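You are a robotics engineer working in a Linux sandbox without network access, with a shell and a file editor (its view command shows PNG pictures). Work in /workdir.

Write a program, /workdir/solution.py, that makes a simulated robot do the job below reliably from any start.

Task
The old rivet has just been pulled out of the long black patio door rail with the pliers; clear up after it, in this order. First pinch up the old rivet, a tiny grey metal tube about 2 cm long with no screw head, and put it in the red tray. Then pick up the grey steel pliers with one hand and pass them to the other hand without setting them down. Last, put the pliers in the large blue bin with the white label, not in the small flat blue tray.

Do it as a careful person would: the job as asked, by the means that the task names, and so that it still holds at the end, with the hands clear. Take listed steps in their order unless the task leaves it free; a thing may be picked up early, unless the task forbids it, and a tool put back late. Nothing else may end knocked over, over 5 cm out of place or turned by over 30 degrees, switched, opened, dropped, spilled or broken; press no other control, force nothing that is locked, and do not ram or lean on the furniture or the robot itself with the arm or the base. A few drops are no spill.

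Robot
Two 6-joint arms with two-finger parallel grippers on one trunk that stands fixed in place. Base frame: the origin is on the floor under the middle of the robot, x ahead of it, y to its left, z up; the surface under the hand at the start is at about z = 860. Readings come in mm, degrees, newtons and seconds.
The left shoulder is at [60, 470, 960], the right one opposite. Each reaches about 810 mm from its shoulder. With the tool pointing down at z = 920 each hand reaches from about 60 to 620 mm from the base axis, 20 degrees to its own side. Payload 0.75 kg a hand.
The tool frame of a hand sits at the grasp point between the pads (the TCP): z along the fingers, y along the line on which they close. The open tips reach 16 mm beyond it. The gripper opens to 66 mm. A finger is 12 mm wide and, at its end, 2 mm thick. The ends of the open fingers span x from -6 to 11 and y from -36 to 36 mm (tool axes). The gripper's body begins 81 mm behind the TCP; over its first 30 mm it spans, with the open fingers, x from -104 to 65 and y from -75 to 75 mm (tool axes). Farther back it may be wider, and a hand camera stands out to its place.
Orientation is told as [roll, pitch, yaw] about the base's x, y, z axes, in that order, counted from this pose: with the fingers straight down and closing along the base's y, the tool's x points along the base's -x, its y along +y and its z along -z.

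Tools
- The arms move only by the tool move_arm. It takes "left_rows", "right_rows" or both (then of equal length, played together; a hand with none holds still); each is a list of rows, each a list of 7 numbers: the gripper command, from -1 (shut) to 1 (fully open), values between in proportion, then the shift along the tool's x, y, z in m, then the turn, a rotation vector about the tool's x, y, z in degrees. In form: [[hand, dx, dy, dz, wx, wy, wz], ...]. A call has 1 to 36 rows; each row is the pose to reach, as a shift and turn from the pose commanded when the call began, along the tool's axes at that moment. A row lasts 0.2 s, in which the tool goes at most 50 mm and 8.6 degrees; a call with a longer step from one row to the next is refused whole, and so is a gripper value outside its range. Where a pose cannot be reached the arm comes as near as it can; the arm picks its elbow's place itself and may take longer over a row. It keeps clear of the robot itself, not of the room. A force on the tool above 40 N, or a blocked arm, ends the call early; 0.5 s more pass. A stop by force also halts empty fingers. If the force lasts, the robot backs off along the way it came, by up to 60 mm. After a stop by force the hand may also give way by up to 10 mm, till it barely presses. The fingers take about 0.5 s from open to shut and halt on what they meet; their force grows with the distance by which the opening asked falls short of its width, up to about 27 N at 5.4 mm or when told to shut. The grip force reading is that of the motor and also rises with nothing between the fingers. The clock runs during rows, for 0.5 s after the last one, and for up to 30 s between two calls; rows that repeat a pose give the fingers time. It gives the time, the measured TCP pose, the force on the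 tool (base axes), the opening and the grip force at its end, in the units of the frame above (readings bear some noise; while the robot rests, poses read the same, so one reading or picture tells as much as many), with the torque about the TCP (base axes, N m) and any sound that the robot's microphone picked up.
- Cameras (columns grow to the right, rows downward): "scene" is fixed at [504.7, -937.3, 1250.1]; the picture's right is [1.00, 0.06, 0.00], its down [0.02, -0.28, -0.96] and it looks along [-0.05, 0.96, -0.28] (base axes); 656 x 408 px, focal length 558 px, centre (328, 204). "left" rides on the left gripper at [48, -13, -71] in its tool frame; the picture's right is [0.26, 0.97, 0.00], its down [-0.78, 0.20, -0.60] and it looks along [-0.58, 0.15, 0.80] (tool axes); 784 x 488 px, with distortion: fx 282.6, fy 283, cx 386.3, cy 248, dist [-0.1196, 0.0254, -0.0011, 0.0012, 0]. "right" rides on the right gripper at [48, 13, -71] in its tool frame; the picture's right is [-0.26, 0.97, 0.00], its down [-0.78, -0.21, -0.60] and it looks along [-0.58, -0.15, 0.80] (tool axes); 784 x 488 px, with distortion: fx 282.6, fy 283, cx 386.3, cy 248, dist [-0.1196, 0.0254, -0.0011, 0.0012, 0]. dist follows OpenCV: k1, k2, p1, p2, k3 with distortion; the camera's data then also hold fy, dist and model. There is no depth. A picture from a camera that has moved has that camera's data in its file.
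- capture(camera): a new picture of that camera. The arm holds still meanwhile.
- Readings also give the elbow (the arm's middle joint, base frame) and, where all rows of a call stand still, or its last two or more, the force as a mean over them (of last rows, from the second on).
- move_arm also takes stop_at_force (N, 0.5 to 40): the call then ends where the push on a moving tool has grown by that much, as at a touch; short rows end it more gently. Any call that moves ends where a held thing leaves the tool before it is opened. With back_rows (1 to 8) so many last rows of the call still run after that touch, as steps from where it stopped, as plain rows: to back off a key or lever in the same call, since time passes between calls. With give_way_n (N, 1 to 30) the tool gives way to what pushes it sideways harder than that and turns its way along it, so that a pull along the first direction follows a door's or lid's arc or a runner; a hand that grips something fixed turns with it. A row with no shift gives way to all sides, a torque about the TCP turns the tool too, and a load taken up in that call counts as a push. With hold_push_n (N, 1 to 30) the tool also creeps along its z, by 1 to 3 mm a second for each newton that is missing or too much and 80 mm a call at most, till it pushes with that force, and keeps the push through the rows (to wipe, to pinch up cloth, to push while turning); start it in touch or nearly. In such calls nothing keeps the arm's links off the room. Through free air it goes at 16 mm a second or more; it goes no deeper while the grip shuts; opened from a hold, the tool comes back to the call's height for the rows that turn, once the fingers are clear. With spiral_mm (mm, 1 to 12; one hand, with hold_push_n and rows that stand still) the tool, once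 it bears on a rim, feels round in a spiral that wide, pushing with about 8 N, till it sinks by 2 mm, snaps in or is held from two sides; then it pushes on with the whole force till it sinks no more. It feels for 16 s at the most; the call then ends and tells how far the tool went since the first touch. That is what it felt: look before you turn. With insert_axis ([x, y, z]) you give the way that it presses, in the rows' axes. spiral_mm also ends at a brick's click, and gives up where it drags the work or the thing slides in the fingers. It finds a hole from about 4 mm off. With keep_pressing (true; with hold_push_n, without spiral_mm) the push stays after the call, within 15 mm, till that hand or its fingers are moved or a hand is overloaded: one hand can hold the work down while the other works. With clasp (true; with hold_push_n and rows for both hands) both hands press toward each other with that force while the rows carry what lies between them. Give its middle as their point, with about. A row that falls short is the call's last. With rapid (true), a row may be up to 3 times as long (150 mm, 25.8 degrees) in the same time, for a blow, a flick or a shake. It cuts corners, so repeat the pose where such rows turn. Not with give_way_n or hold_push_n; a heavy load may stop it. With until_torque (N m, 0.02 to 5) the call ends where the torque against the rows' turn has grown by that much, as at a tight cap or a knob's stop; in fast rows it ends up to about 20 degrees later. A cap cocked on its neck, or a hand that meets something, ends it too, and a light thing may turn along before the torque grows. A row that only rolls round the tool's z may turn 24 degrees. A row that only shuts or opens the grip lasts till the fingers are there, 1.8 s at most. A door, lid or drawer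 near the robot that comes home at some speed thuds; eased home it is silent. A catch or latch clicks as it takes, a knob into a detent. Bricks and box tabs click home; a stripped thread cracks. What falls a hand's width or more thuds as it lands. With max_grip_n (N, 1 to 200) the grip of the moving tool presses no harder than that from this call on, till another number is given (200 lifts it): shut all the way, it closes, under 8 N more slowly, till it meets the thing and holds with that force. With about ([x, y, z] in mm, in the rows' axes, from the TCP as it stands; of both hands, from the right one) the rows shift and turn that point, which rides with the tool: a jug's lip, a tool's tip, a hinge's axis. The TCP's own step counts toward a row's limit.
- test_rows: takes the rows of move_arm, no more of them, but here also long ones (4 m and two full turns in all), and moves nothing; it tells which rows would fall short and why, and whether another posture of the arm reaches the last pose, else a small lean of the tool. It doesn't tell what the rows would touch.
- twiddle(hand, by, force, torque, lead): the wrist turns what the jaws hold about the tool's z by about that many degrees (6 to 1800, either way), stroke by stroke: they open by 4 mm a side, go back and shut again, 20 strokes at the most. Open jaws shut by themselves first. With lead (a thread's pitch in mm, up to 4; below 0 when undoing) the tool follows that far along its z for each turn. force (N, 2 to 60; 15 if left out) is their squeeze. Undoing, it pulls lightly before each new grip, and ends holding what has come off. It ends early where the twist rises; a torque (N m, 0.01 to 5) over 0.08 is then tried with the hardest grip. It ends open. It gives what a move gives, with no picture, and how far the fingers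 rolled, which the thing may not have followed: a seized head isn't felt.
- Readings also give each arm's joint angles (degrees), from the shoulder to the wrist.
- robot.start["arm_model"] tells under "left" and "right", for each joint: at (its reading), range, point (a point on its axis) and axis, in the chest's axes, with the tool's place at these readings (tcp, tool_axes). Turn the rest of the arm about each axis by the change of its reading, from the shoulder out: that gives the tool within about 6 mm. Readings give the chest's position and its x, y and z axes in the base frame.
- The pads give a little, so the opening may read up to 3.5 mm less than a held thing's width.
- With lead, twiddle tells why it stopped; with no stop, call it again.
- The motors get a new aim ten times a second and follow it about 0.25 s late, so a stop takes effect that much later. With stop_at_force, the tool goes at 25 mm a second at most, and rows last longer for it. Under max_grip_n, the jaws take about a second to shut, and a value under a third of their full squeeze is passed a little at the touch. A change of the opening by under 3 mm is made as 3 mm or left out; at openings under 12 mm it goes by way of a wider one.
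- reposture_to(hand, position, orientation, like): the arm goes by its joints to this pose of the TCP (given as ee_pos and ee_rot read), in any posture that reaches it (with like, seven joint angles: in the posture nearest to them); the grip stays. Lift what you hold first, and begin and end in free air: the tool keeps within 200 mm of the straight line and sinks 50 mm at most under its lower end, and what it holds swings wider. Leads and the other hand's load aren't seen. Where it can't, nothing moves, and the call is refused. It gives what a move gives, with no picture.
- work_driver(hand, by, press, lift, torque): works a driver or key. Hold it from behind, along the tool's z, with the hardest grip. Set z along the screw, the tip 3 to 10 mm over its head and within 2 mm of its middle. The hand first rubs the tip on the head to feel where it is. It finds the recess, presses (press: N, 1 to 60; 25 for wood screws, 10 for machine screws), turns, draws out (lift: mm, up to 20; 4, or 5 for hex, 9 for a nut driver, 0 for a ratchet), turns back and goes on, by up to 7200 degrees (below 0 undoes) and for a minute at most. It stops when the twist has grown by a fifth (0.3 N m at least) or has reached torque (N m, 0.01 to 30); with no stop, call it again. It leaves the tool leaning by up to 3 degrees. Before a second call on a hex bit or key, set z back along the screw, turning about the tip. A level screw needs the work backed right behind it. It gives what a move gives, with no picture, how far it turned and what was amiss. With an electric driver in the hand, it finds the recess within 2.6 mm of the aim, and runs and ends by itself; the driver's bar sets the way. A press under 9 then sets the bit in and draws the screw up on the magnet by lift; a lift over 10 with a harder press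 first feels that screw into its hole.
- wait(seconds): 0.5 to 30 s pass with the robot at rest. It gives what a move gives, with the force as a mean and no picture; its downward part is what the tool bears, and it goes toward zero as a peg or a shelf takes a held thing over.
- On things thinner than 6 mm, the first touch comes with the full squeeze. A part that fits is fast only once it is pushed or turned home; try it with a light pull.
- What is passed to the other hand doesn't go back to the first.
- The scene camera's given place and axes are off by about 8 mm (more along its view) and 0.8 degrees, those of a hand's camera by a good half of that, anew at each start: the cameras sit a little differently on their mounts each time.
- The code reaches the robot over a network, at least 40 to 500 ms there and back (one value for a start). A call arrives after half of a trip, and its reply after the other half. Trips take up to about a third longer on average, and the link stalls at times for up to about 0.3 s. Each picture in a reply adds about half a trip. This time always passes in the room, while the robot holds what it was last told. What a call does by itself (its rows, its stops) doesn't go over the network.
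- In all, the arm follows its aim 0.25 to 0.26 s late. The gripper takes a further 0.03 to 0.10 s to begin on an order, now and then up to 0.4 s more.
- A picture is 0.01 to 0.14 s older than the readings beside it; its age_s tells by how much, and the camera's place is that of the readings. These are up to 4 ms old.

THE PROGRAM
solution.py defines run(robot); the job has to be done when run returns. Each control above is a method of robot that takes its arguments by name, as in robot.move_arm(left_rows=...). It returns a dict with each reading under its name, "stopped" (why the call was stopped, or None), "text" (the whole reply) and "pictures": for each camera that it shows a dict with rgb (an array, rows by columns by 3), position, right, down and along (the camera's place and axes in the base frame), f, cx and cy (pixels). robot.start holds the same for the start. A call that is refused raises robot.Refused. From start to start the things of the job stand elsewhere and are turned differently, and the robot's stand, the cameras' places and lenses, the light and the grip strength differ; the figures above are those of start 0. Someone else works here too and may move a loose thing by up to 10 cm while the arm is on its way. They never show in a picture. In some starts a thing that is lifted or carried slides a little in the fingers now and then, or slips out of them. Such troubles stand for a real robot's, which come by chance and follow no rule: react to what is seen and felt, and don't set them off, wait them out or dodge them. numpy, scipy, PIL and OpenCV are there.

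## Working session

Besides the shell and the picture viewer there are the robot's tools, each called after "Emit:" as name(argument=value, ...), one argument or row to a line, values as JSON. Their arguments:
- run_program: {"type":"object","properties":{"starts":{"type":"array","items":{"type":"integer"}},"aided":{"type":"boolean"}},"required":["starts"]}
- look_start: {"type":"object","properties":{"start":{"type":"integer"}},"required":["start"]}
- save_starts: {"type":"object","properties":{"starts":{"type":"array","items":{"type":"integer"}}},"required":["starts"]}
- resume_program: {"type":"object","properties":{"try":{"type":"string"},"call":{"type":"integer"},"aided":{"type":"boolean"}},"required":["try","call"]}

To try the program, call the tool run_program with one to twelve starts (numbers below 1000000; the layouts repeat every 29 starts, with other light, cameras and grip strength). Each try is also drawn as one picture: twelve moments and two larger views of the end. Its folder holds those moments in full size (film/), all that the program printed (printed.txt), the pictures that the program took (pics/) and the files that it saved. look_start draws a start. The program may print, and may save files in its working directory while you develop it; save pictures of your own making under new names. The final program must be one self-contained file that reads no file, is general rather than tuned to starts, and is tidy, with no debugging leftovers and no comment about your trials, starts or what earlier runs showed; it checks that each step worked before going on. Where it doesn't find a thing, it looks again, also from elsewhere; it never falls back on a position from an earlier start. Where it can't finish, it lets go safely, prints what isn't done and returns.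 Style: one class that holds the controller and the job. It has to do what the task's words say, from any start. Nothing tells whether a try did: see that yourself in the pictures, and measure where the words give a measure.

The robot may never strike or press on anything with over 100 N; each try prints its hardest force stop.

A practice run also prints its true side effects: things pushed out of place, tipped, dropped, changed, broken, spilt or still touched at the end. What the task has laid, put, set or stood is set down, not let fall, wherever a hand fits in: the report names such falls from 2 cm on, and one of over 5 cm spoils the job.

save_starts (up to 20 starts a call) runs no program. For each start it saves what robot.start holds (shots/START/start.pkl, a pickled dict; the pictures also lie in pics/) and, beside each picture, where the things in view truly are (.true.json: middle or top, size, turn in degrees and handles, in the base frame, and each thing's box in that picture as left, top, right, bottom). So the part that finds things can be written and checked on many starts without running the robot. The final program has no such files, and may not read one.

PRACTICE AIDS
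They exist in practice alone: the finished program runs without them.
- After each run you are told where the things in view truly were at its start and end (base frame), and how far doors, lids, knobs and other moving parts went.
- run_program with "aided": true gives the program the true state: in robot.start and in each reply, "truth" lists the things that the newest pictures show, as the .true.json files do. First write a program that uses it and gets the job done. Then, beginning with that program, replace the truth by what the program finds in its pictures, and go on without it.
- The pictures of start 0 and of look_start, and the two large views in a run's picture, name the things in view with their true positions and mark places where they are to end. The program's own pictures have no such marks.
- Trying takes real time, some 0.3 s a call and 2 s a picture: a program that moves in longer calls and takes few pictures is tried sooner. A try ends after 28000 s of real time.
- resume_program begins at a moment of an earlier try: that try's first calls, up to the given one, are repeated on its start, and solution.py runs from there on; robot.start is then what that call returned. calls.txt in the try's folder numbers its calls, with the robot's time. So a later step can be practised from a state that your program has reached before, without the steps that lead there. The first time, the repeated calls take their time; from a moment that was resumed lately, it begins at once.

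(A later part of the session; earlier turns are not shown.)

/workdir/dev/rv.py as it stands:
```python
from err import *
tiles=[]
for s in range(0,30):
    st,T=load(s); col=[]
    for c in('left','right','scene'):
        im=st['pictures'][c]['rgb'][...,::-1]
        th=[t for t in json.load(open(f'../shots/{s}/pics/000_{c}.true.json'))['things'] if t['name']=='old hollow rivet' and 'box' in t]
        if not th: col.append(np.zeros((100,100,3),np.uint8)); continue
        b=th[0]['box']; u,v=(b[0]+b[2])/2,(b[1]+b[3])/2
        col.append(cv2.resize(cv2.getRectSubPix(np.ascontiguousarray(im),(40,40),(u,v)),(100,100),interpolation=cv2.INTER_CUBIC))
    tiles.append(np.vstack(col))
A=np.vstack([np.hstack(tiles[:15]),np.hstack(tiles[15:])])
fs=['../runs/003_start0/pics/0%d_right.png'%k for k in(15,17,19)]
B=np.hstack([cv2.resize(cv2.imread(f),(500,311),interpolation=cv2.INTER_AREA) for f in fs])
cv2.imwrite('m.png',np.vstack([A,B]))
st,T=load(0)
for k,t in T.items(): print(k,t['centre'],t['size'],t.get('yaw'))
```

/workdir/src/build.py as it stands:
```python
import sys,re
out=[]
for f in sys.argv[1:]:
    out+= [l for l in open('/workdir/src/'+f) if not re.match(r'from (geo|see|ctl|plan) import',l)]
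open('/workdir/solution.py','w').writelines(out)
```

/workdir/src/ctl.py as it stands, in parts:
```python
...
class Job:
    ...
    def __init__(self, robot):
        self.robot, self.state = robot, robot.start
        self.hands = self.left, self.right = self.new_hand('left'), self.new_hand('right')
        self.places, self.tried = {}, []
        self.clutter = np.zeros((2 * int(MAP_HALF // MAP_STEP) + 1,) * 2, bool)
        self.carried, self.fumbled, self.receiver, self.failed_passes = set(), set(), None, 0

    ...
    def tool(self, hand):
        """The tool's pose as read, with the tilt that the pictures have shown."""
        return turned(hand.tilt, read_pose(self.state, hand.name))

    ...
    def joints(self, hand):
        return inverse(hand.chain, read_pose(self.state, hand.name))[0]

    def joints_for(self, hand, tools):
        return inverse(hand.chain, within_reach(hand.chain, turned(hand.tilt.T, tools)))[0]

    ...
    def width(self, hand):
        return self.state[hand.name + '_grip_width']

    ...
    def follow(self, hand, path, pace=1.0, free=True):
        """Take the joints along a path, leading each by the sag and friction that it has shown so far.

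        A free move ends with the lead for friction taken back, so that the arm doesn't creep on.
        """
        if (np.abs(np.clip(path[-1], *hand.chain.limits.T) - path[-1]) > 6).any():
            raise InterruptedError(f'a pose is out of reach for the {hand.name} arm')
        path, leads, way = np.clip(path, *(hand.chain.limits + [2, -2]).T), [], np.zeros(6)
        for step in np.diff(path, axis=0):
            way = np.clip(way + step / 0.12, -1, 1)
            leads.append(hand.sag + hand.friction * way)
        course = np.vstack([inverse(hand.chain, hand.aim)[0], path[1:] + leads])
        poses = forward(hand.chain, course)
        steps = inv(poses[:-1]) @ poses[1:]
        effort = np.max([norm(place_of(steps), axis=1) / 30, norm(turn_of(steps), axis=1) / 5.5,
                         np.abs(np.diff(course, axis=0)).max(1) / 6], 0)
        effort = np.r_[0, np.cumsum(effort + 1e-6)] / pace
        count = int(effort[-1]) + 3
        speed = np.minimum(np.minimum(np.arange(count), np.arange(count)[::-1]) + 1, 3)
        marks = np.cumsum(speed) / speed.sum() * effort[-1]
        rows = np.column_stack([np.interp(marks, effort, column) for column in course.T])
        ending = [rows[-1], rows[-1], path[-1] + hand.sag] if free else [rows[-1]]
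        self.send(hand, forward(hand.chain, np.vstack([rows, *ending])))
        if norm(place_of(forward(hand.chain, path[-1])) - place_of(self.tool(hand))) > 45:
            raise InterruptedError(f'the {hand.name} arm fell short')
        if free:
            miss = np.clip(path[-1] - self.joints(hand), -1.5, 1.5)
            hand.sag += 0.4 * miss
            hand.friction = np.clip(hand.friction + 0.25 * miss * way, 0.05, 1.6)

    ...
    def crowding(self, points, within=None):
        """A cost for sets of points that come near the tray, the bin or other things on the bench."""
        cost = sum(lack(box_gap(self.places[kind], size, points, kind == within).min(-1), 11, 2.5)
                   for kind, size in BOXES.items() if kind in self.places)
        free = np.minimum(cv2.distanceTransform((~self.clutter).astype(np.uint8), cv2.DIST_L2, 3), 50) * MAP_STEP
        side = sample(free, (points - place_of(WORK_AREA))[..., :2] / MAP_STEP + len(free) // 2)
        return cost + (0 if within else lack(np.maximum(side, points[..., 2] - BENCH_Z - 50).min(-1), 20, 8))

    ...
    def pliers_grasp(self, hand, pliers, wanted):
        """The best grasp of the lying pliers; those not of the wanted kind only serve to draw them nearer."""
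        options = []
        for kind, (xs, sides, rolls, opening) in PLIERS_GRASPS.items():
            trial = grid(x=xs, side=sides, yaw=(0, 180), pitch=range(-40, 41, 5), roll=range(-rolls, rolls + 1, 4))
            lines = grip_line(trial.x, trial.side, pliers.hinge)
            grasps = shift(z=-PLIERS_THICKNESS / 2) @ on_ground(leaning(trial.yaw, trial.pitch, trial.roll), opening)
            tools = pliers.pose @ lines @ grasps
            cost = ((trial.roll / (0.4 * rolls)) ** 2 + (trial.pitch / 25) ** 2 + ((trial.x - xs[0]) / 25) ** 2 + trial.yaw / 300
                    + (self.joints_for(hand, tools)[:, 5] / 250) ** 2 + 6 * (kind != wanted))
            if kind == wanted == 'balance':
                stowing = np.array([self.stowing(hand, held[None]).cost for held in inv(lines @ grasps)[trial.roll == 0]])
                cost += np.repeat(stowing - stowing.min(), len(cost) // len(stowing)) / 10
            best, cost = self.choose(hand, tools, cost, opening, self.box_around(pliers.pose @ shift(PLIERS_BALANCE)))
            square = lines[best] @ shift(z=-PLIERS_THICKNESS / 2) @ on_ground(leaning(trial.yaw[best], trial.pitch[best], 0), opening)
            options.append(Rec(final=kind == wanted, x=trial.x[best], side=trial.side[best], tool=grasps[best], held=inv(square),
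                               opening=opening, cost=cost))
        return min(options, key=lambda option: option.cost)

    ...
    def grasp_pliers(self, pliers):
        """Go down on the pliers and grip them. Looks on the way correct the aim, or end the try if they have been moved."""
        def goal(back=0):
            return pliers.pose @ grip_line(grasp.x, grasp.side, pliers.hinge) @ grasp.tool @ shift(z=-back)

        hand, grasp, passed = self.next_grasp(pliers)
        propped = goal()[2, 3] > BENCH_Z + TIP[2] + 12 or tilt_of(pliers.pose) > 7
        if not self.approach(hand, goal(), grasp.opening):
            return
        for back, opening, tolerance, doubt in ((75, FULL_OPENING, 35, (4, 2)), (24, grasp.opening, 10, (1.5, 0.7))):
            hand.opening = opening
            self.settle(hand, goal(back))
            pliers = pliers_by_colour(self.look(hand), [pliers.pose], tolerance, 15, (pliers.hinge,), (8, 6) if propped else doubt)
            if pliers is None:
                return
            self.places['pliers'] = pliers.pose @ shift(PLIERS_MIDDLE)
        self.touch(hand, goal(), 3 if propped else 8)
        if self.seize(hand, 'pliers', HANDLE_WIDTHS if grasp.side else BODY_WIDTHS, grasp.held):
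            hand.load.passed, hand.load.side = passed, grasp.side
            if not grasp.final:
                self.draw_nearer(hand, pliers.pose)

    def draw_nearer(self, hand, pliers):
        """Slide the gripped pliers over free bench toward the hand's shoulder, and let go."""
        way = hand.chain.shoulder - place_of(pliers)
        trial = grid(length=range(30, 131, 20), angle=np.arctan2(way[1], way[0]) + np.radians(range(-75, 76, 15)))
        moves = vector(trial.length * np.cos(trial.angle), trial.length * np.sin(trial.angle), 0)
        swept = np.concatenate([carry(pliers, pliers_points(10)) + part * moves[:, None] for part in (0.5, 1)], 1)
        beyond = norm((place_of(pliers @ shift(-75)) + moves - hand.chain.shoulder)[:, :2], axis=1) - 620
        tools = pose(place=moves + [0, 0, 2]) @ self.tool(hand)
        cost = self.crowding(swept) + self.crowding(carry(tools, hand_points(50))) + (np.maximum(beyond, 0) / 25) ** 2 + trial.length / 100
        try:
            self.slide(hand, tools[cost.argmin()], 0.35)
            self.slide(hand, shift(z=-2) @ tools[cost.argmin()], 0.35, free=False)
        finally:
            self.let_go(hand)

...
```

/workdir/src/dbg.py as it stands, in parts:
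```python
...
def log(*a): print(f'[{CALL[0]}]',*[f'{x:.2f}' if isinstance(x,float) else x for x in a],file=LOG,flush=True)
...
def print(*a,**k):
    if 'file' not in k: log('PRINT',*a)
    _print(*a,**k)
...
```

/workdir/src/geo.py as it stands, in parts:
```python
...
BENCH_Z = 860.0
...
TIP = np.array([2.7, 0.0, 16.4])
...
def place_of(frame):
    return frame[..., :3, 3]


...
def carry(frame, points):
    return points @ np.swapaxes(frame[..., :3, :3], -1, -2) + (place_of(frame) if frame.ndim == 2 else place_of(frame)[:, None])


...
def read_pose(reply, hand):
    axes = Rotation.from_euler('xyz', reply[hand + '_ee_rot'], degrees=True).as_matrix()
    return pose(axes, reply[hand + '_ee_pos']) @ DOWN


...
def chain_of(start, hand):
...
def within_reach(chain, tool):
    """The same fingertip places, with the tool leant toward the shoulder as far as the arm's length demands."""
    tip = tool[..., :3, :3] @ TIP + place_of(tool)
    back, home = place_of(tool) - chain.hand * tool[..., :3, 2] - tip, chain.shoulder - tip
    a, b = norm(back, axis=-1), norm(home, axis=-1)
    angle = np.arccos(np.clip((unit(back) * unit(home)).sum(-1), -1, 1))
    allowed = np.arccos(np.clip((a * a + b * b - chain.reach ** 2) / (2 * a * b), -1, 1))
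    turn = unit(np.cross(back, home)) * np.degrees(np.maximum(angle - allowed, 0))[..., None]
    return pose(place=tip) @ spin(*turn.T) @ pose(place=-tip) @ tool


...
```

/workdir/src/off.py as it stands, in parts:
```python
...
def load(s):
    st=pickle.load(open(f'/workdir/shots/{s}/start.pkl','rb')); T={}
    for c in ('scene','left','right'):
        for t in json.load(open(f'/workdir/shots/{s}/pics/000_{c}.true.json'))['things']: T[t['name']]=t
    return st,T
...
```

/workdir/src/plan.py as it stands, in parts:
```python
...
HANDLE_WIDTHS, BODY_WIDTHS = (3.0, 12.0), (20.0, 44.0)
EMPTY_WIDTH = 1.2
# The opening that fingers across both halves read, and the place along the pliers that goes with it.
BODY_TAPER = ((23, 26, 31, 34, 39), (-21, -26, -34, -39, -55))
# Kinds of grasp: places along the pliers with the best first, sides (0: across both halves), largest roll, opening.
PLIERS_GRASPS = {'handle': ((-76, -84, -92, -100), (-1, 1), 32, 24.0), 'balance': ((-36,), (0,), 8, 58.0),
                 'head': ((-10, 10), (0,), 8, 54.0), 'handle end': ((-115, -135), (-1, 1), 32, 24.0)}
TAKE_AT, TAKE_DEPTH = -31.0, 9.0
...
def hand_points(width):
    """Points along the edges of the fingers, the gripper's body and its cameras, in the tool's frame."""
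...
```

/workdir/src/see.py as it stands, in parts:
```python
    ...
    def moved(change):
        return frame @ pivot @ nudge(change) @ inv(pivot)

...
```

```bash
cd /workdir/src; cat > t34.py <<'E'
from rv import *
from off import load
import re
st,T=load(0)
ch={h:chain_of(st,h) for h in('left','right')}; c=ch['right']; print(c.upper,c.fore,c.hand,c.crook,c.limits.tolist())
for span in (586,582,578,574,570,560):
    b=np.arccos((span**2-c.upper**2-c.fore**2)/(2*c.upper*c.fore)); print(span,'bend %.1f lever %.0f'%(np.degrees(b),c.upper*np.sin(b)))
R=[]
for f in sorted(glob.glob('/workdir/runs/0[12][03469]_*/log.txt')):
    for l in open(f):
        m=re.search(r'move ([lr]) t \S+ (\[.*?\]) (\[.*?\]) F (\[.*?\])',l)
        if m:
            h='left' if m[1]=='l' else 'right'; t=read_pose({h+'_ee_pos':eval(m[2]),h+'_ee_rot':eval(m[3])},h)
            span=norm(place_of(t)-ch[h].hand*t[:3,2]-ch[h].shoulder); stop='passed its limit' in l
            R.append((span,norm(eval(m[4])),stop,t[2,3]))
            if stop: print(f.split('/')[-2],l.split()[0],h,'span %.0f z %.0f'%(span,t[2,3]),end=' | ')
R=np.array(R); print()
for lo,hi in((400,540),(540,560),(560,570),(570,576),(576,582),(582,600)):
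    r=R[(R[:,0]>lo)&(R[:,0]<=hi)]; print(lo,hi,len(r),np.percentile(r[:,1],(50,90,99,100)),r[:,2].sum())
E
python3 t34.py
```

```text
305.8113634252331 300.0277487166812 199.70693528267847 11.222851603345838 [[-175.0, 175.0], [-104.0, 70.0], [2.0, 178.0], [-175.0, 175.0], [-105.0, 126.0], [-175.0, 175.0]]
586 bend 29.4 lever 150
582 bend 32.3 lever 163
578 bend 34.9 lever 175
574 bend 37.3 lever 185
570 bend 39.6 lever 195
560 bend 44.9 lever 216
010_start12 [47] right span 596 z 977 | 010_start12 [48] right span 593 z 981 | 010_start17 [47] right span 592 z 969 | 010_start17 [48] right span 587 z 964 | 010_start17 [50] right span 591 z 982 | 010_start19 [58] right span 596 z 964 | 010_start19 [59] right span 596 z 974 | 010_start19 [60] right span 593 z 961 | 010_start19 [61] right span 594 z 968 | 010_start19 [63] right span 593 z 974 | 010_start19 [64] right span 589 z 964 | 010_start19 [66] right span 593 z 976 | 010_start19 [67] right span 591 z 973 | 010_start19 [68] right span 588 z 966 | 010_start19 [70] right span 589 z 980 | 010_start19 [71] right span 586 z 971 | 010_start4 [19] right span 596 z 978 | 010_start4 [48] right span 595 z 960 | 010_start4 [50] right span 596 z 969 | 010_start4 [51] right span 596 z 981 | 010_start4 [52] right span 594 z 978 | 010_start4 [53] right span 593 z 971 | 010_start4 [54] right span 590 z 970 | 010_start4 [56] right span 593 z 972 | 010_start4 [57] right span 590 z 973 | 010_start4 [58] right span 587 z 973 | 010_start4 [59] right span 583 z 973 | 010_start7 [47] right span 595 z 979 | 010_start7 [48] right span 593 z 978 | 010_start7 [49] right span 592 z 980 | 010_start7 [50] right span 591 z 982 | 010_start7 [51] right span 588 z 988 | 013_start101 [42] right span 585 z 996 | 013_start101 [44] right span 583 z 1011 | 014_start128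 [69] left span 586 z 984 | 014_start128 [70] left span 585 z 993 | 014_start135 [59] right span 586 z 1002 | 016_start14 [65] right span 585 z 1012 | 016_start14 [66] right span 583 z 1013 | 020_start4 [46] right span 587 z 995 | 020_start4 [47] right span 586 z 1004 | 020_start4 [62] right span 586 z 967 | 020_start4 [63] right span 584 z 975 | 020_start4 [64] right span 584 z 988 | 020_start4 [91] right span 585 z 1014 | 020_start4 [92] right span 583 z 1015 | 020_start8 [18] left span 585 z 925 | 020_start8 [20] left span 585 z 930 | 
400 540 1149 [ 6.8 15.8 24.2 27.2] 0.0
540 560 379 [12.1 21.3 29.2 30.7] 0.0
560 570 304 [13.  24.3 29.4 30.6] 0.0
570 576 271 [13.8 26.7 31.  32.1] 0.0
576 582 242 [14.3 27.9 33.  34.1] 0.0
582 600 828 [16.9 30.7 36.6 39.3] 48.0
```

```bash
cd /workdir/src; cat > t35.py <<'E'
from rv import *
import re
out=[]
for f in sorted(glob.glob('/workdir/runs/0[12]*/log.txt')):
    L=[l for l in open(f)]; mv=None; cur=None
    for l in L:
        m=re.search(r'move ([lr]) t (\S+) (\[.*?\]) (\[.*?\]) F \[.*?\] w (\S+) (\S+) g (\S+)',l)
        if m:
            mv=m
            if cur is not None and m[1]==cur['h']:
                cur['ws'].append(float(m[5] if m[1]=='l' else m[6])); cur['t1']=float(m[2])
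            if cur is not None and 'left the tool' in l: cur['end']='SLIP'; cur['t1']=float(m[2]); cur=None
        if '>> pass_pliers' in l and last_seize is not None:
            s=last_seize; last_seize=None; h='left' if s[1]=='l' else 'right'; t=read_pose({h+'_ee_pos':eval(s[3]),h+'_ee_rot':eval(s[4])},h)
            cur=dict(run=f.split('/')[-2],h=s[1],roll=abs(np.degrees(np.arcsin(t[2,1]))),pitch=np.degrees(np.arcsin(t[2,0])),w=float(s[5] if s[1]=='l' else s[6]),g=float(s[7]),ws=[],end='',t0=float(s[2]),t1=0); out.append(cur)
        if '<< seize' in l and 'True' in l: last_seize=mv
        if cur is not None and ('FAULT' in l or '>> stow' in l or '>> put_down' in l): cur['end']=l.split()[1 if 'FAULT' in l else 2][:5]; cur=None
for o in sorted(out,key=lambda o:o['roll']): print(f"{o['run'][:3]}_{o['run'][9:]} r{o['roll']:.0f} p{o['pitch']:.0f} w{o['w']}>{min([w for w in o['ws'] if w>1] or [0])} g{o['g']:.0f} {o['end']}",end=' | ')
E
python3 t35.py
```

```text
014_115 r0 p21 w6.5>6.5 g33 stow_ | 020_10 r0 p-19 w6.5>6.5 g32 stow_ | 014_118 r0 p-8 w6.1>6.1 g32 stow_ | 012_10 r0 p-5 w6.2>6.2 g32 put_d | 010_17 r0 p-4 w6.5>6.5 g33 stow_ | 012_10 r0 p10 w6.5>6.5 g32 put_d | 012_26 r0 p2 w6.2>6.2 g33 stow_ | 012_10 r0 p-14 w6.2>6.2 g32 put_d | 019_12 r1 p23 w6.3>6.3 g23 FAULT | 013_109 r1 p-2 w5.9>5.9 g32 stow_ | 013_105 r1 p1 w6.3>6.3 g25 stow_ | 020_16 r1 p2 w6.3>6.3 g32 stow_ | 012_10 r1 p13 w6.2>6.2 g32 put_d | 014_136 r1 p-2 w6.3>6.3 g33 stow_ | 013_107 r1 p-3 w6.3>6.3 g21 stow_ | 012_17 r1 p-2 w6.3>6.1 g33 stow_ | 012_10 r1 p4 w6.2>6.2 g32 put_d | 012_10 r1 p4 w6.2>6.2 g32 put_d | 013_102 r2 p-3 w6.2>6.2 g34 stow_ | 014_112 r2 p-2 w6.2>6.2 g32 stow_ | 020_1 r2 p-2 w6.2>6.2 g33 stow_ | 014_128 r2 p20 w6.5>6.5 g33 stow_ | 014_116 r2 p7 w6.3>6.3 g24 stow_ | 019_7 r2 p-5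 w6.2>6.2 g33 stow_ | 015_5 r2 p-4 w6.5>6.5 g21 stow_ | 010_7 r2 p1 w6.3>6.3 g33 stow_ | 020_8 r2 p25 w6.2>6.2 g33 FAULT | 019_0 r2 p2 w5.2>3.3 g27 stow_ | 016_5 r2 p-4 w6.5>6.5 g21 stow_ | 014_123 r2 p1 w6.3>6.3 g33 stow_ | 012_10 r2 p-1 w6.2>6.2 g32 put_d | 019_7 r2 p1 w6.3>6.2 g33 FAULT | 019_0 r2 p7 w6.3>6.3 g27 FAULT | 010_12 r3 p19 w6.3>6.3 g23 stow_ | 020_4 r3 p1 w6.5>6.2 g23 stow_ | 013_101 r3 p14 w6.2>6.2 g33 stow_ | 012_10 r3 p-0 w6.5>6.5 g32 put_d | 014_111 r4 p7 w6.1>6.1 g33 stow_ | 020_2 r4 p-25 w6.4>6.1 g33 stow_ | 016_6 r4 p1 w6.5>6.2 g28 stow_ | 012_10 r4 p-5 w6.2>6.2 g32 put_d | 012_10 r5 p-1 w6.2>6.2 g32 put_d | 015_6 r5 p-4 w6.8>6.2 g28 stow_ | 015_14 r5 p14 w6.4>6.4 g33 stow_ | 012_10 r5 p-10 w6.2>6.2 g32 put_d | 016_13 r5 p12 w6.3>6.2 g29 stow_ | 020_2 r6 p-4 w6.4>6.1 g33 FAULT | 010_19 r6 p24 w6.3>6.3 g31 stow_ | 016_14 r7 p9 w6.4>6.4 g32 stow_ | 012_10 r7 p5 w6.2>6.2 g33 put_d | 020_8 r9 p-7 w4.7>4.4 g33 stow_ | 016_11 r9 p22 w6.5>6.2 g29 stow_ | 012_10 r9 p1 w6.8>6.2 g32 put_d | 019_17 r9 p-9 w7.6>6.5 g33 stow_ | 014_135 r10 p25 w6.3>6.3 g33 stow_ | 012_8 r10 p-39 w6.0>6.0 g33 stow_ | 015_11 r11 p22 w6.5>6.2 g29 stow_ | 014_110 r11 p26 w6.5>6.1 g33 stow_ | 014_114 r14 p-17 w6.2>6.2 g30 stow_ | 020_4 r14 p-10 w6.2>6.2 g23 put_d | 012_26 r14 p32 w6.2>6.2 g33 put_d | 019_3 r15 p-16 w6.3>6.3 g27 FAULT | 014_113 r16 p26 w6.2>6.2 g33 stow_ | 020_10 r16 p11 w6.5>6.2 g32 FAULT | 016_9 r16 p18 w6.5>6.1 g33 stow_ | 013_10 r16 p11 w6.5>6.2 g32 stow_ | 019_3 r17 p8 w6.3>6.3 g27 stow_ | 012_10 r17 p11 w6.5>6.2 g32 put_d | 012_10 r17 p7 w6.5>6.5 g32 put_d | 020_1 r18 p-10 w6.4>6.4 g33 FAULT | 013_103 r18 p-29 w6.4>6.4 g24 stow_ | 020_4 r21 p-8 w8.3>6.5 g23 FAULT | 013_108 r22 p20 w7.7>6.2 g29 stow_ | 010_4 r22 p7 w7.8>6.2 g22 stow_ | 020_16 r23 p16 w6.3>6.3 g33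 FAULT | 010_16 r23 p16 w6.3>6.3 g33 stow_ | 013_103 r23 p15 w8.0>6.4 g24 SLIP | 020_4 r25 p3 w8.3>6.2 g23 SLIP | 012_17 r32 p-14 w7.9>6.3 g33 put_d | 019_17 r33 p-14 w8.1>6.1 g33 FAULT | 010_17 r33 p-9 w7.9>6.1 g33 SLIP | 
```

```bash
cd /workdir/src; 
python3 - <<'E'
def edit(f,*pairs):
    s=open(f).read()
    for a,b in pairs:
        assert s.count(a)==1,a
        s=s.replace(a,b)
    open(f,'w').write(s)
edit('geo.py',('''    """The same fingertip places, with the tool leant toward the shoulder as far as the arm's length demands."""
    tip = tool[..., :3, :3] @ TIP + place_of(tool)
''','''    """The same fingertip places, with the tool leant toward the shoulder as far as the arm's length demands.

    A stretched arm reads its friction as a large force, so its whole length is used near the bench only.
    """
    tip = tool[..., :3, :3] @ TIP + place_of(tool)
    reach = chain.reach - np.clip((tip[..., 2] - BENCH_Z - 15) / 5, 0, 14)
'''),("b * b - chain.reach ** 2","b * b - reach ** 2"))
edit('plan.py',('''PLIERS_GRASPS = {'handle': ((-76, -84, -92, -100), (-1, 1), 32, 24.0), 'balance': ((-36,), (0,), 8, 58.0),
                 'head': ((-10, 10), (0,), 8, 54.0), 'handle end': ((-115, -135), (-1, 1), 32, 24.0)}''',
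'''PLIERS_GRASPS = {'handle': ((-76, -84, -92, -100), (-1, 1), 16, 24.0), 'balance': ((-36,), (0,), 8, 58.0),
                 'head': ((-10, 10), (0,), 8, 54.0), 'slanted': ((-100, -80, -120, -135), (-1, 1), 32, 24.0)}'''),
("EMPTY_WIDTH = 1.2\n","EMPTY_WIDTH, SQUARE_HANDLE_WIDTH = 1.2, 7.3\n"))
edit('ctl.py',('''        if (np.abs(np.clip(path[-1], *hand.chain.limits.T)''','''        path = np.unwrap(path, period=360, axis=0)
        if (np.abs(np.clip(path[-1], *hand.chain.limits.T)'''),
("(trial.roll / (0.4 * rolls)) ** 2","(trial.roll / (12 if any(sides) else 3)) ** 2"),
('''        """Go down on the pliers and grip them. Looks on the way correct the aim, or end the try if they have been moved."""
''','''        """Go down on the pliers and grip them. Looks on the way correct the aim, or end the try if they have been moved.

        A handle caught across its corners would not stay in the fingers, so that hold only serves to draw them nearer.
        """
'''),
('''            if not grasp.final:
''','''            askew = grasp.side and not propped and self.width(hand) > SQUARE_HANDLE_WIDTH and self.drags < 3
            if askew or not grasp.final:
'''),
('''        cost = self.crowding(swept) + self.crowding(carry(tools, hand_points(50))) + (np.maximum(beyond, 0) / 25) ** 2 + trial.length / 100
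''','''        cost = (self.crowding(swept) + self.crowding(carry(tools, hand_points(50))) + (np.maximum(beyond, 0) / 25) ** 2
                + trial.length / 100 + (np.abs(self.joints_for(hand, tools) - self.joints(hand)).max(1) / 60) ** 4)
        self.drags += 1
'''),
("self.carried, self.fumbled, self.receiver, self.failed_passes = set(), set(), None, 0","self.carried, self.fumbled, self.receiver = set(), set(), None\n        self.drags = self.failed_passes = 0"))
E
python3 build.py geo.py see.py plan.py ctl.py dbg.py
```

```text
(no output)
```

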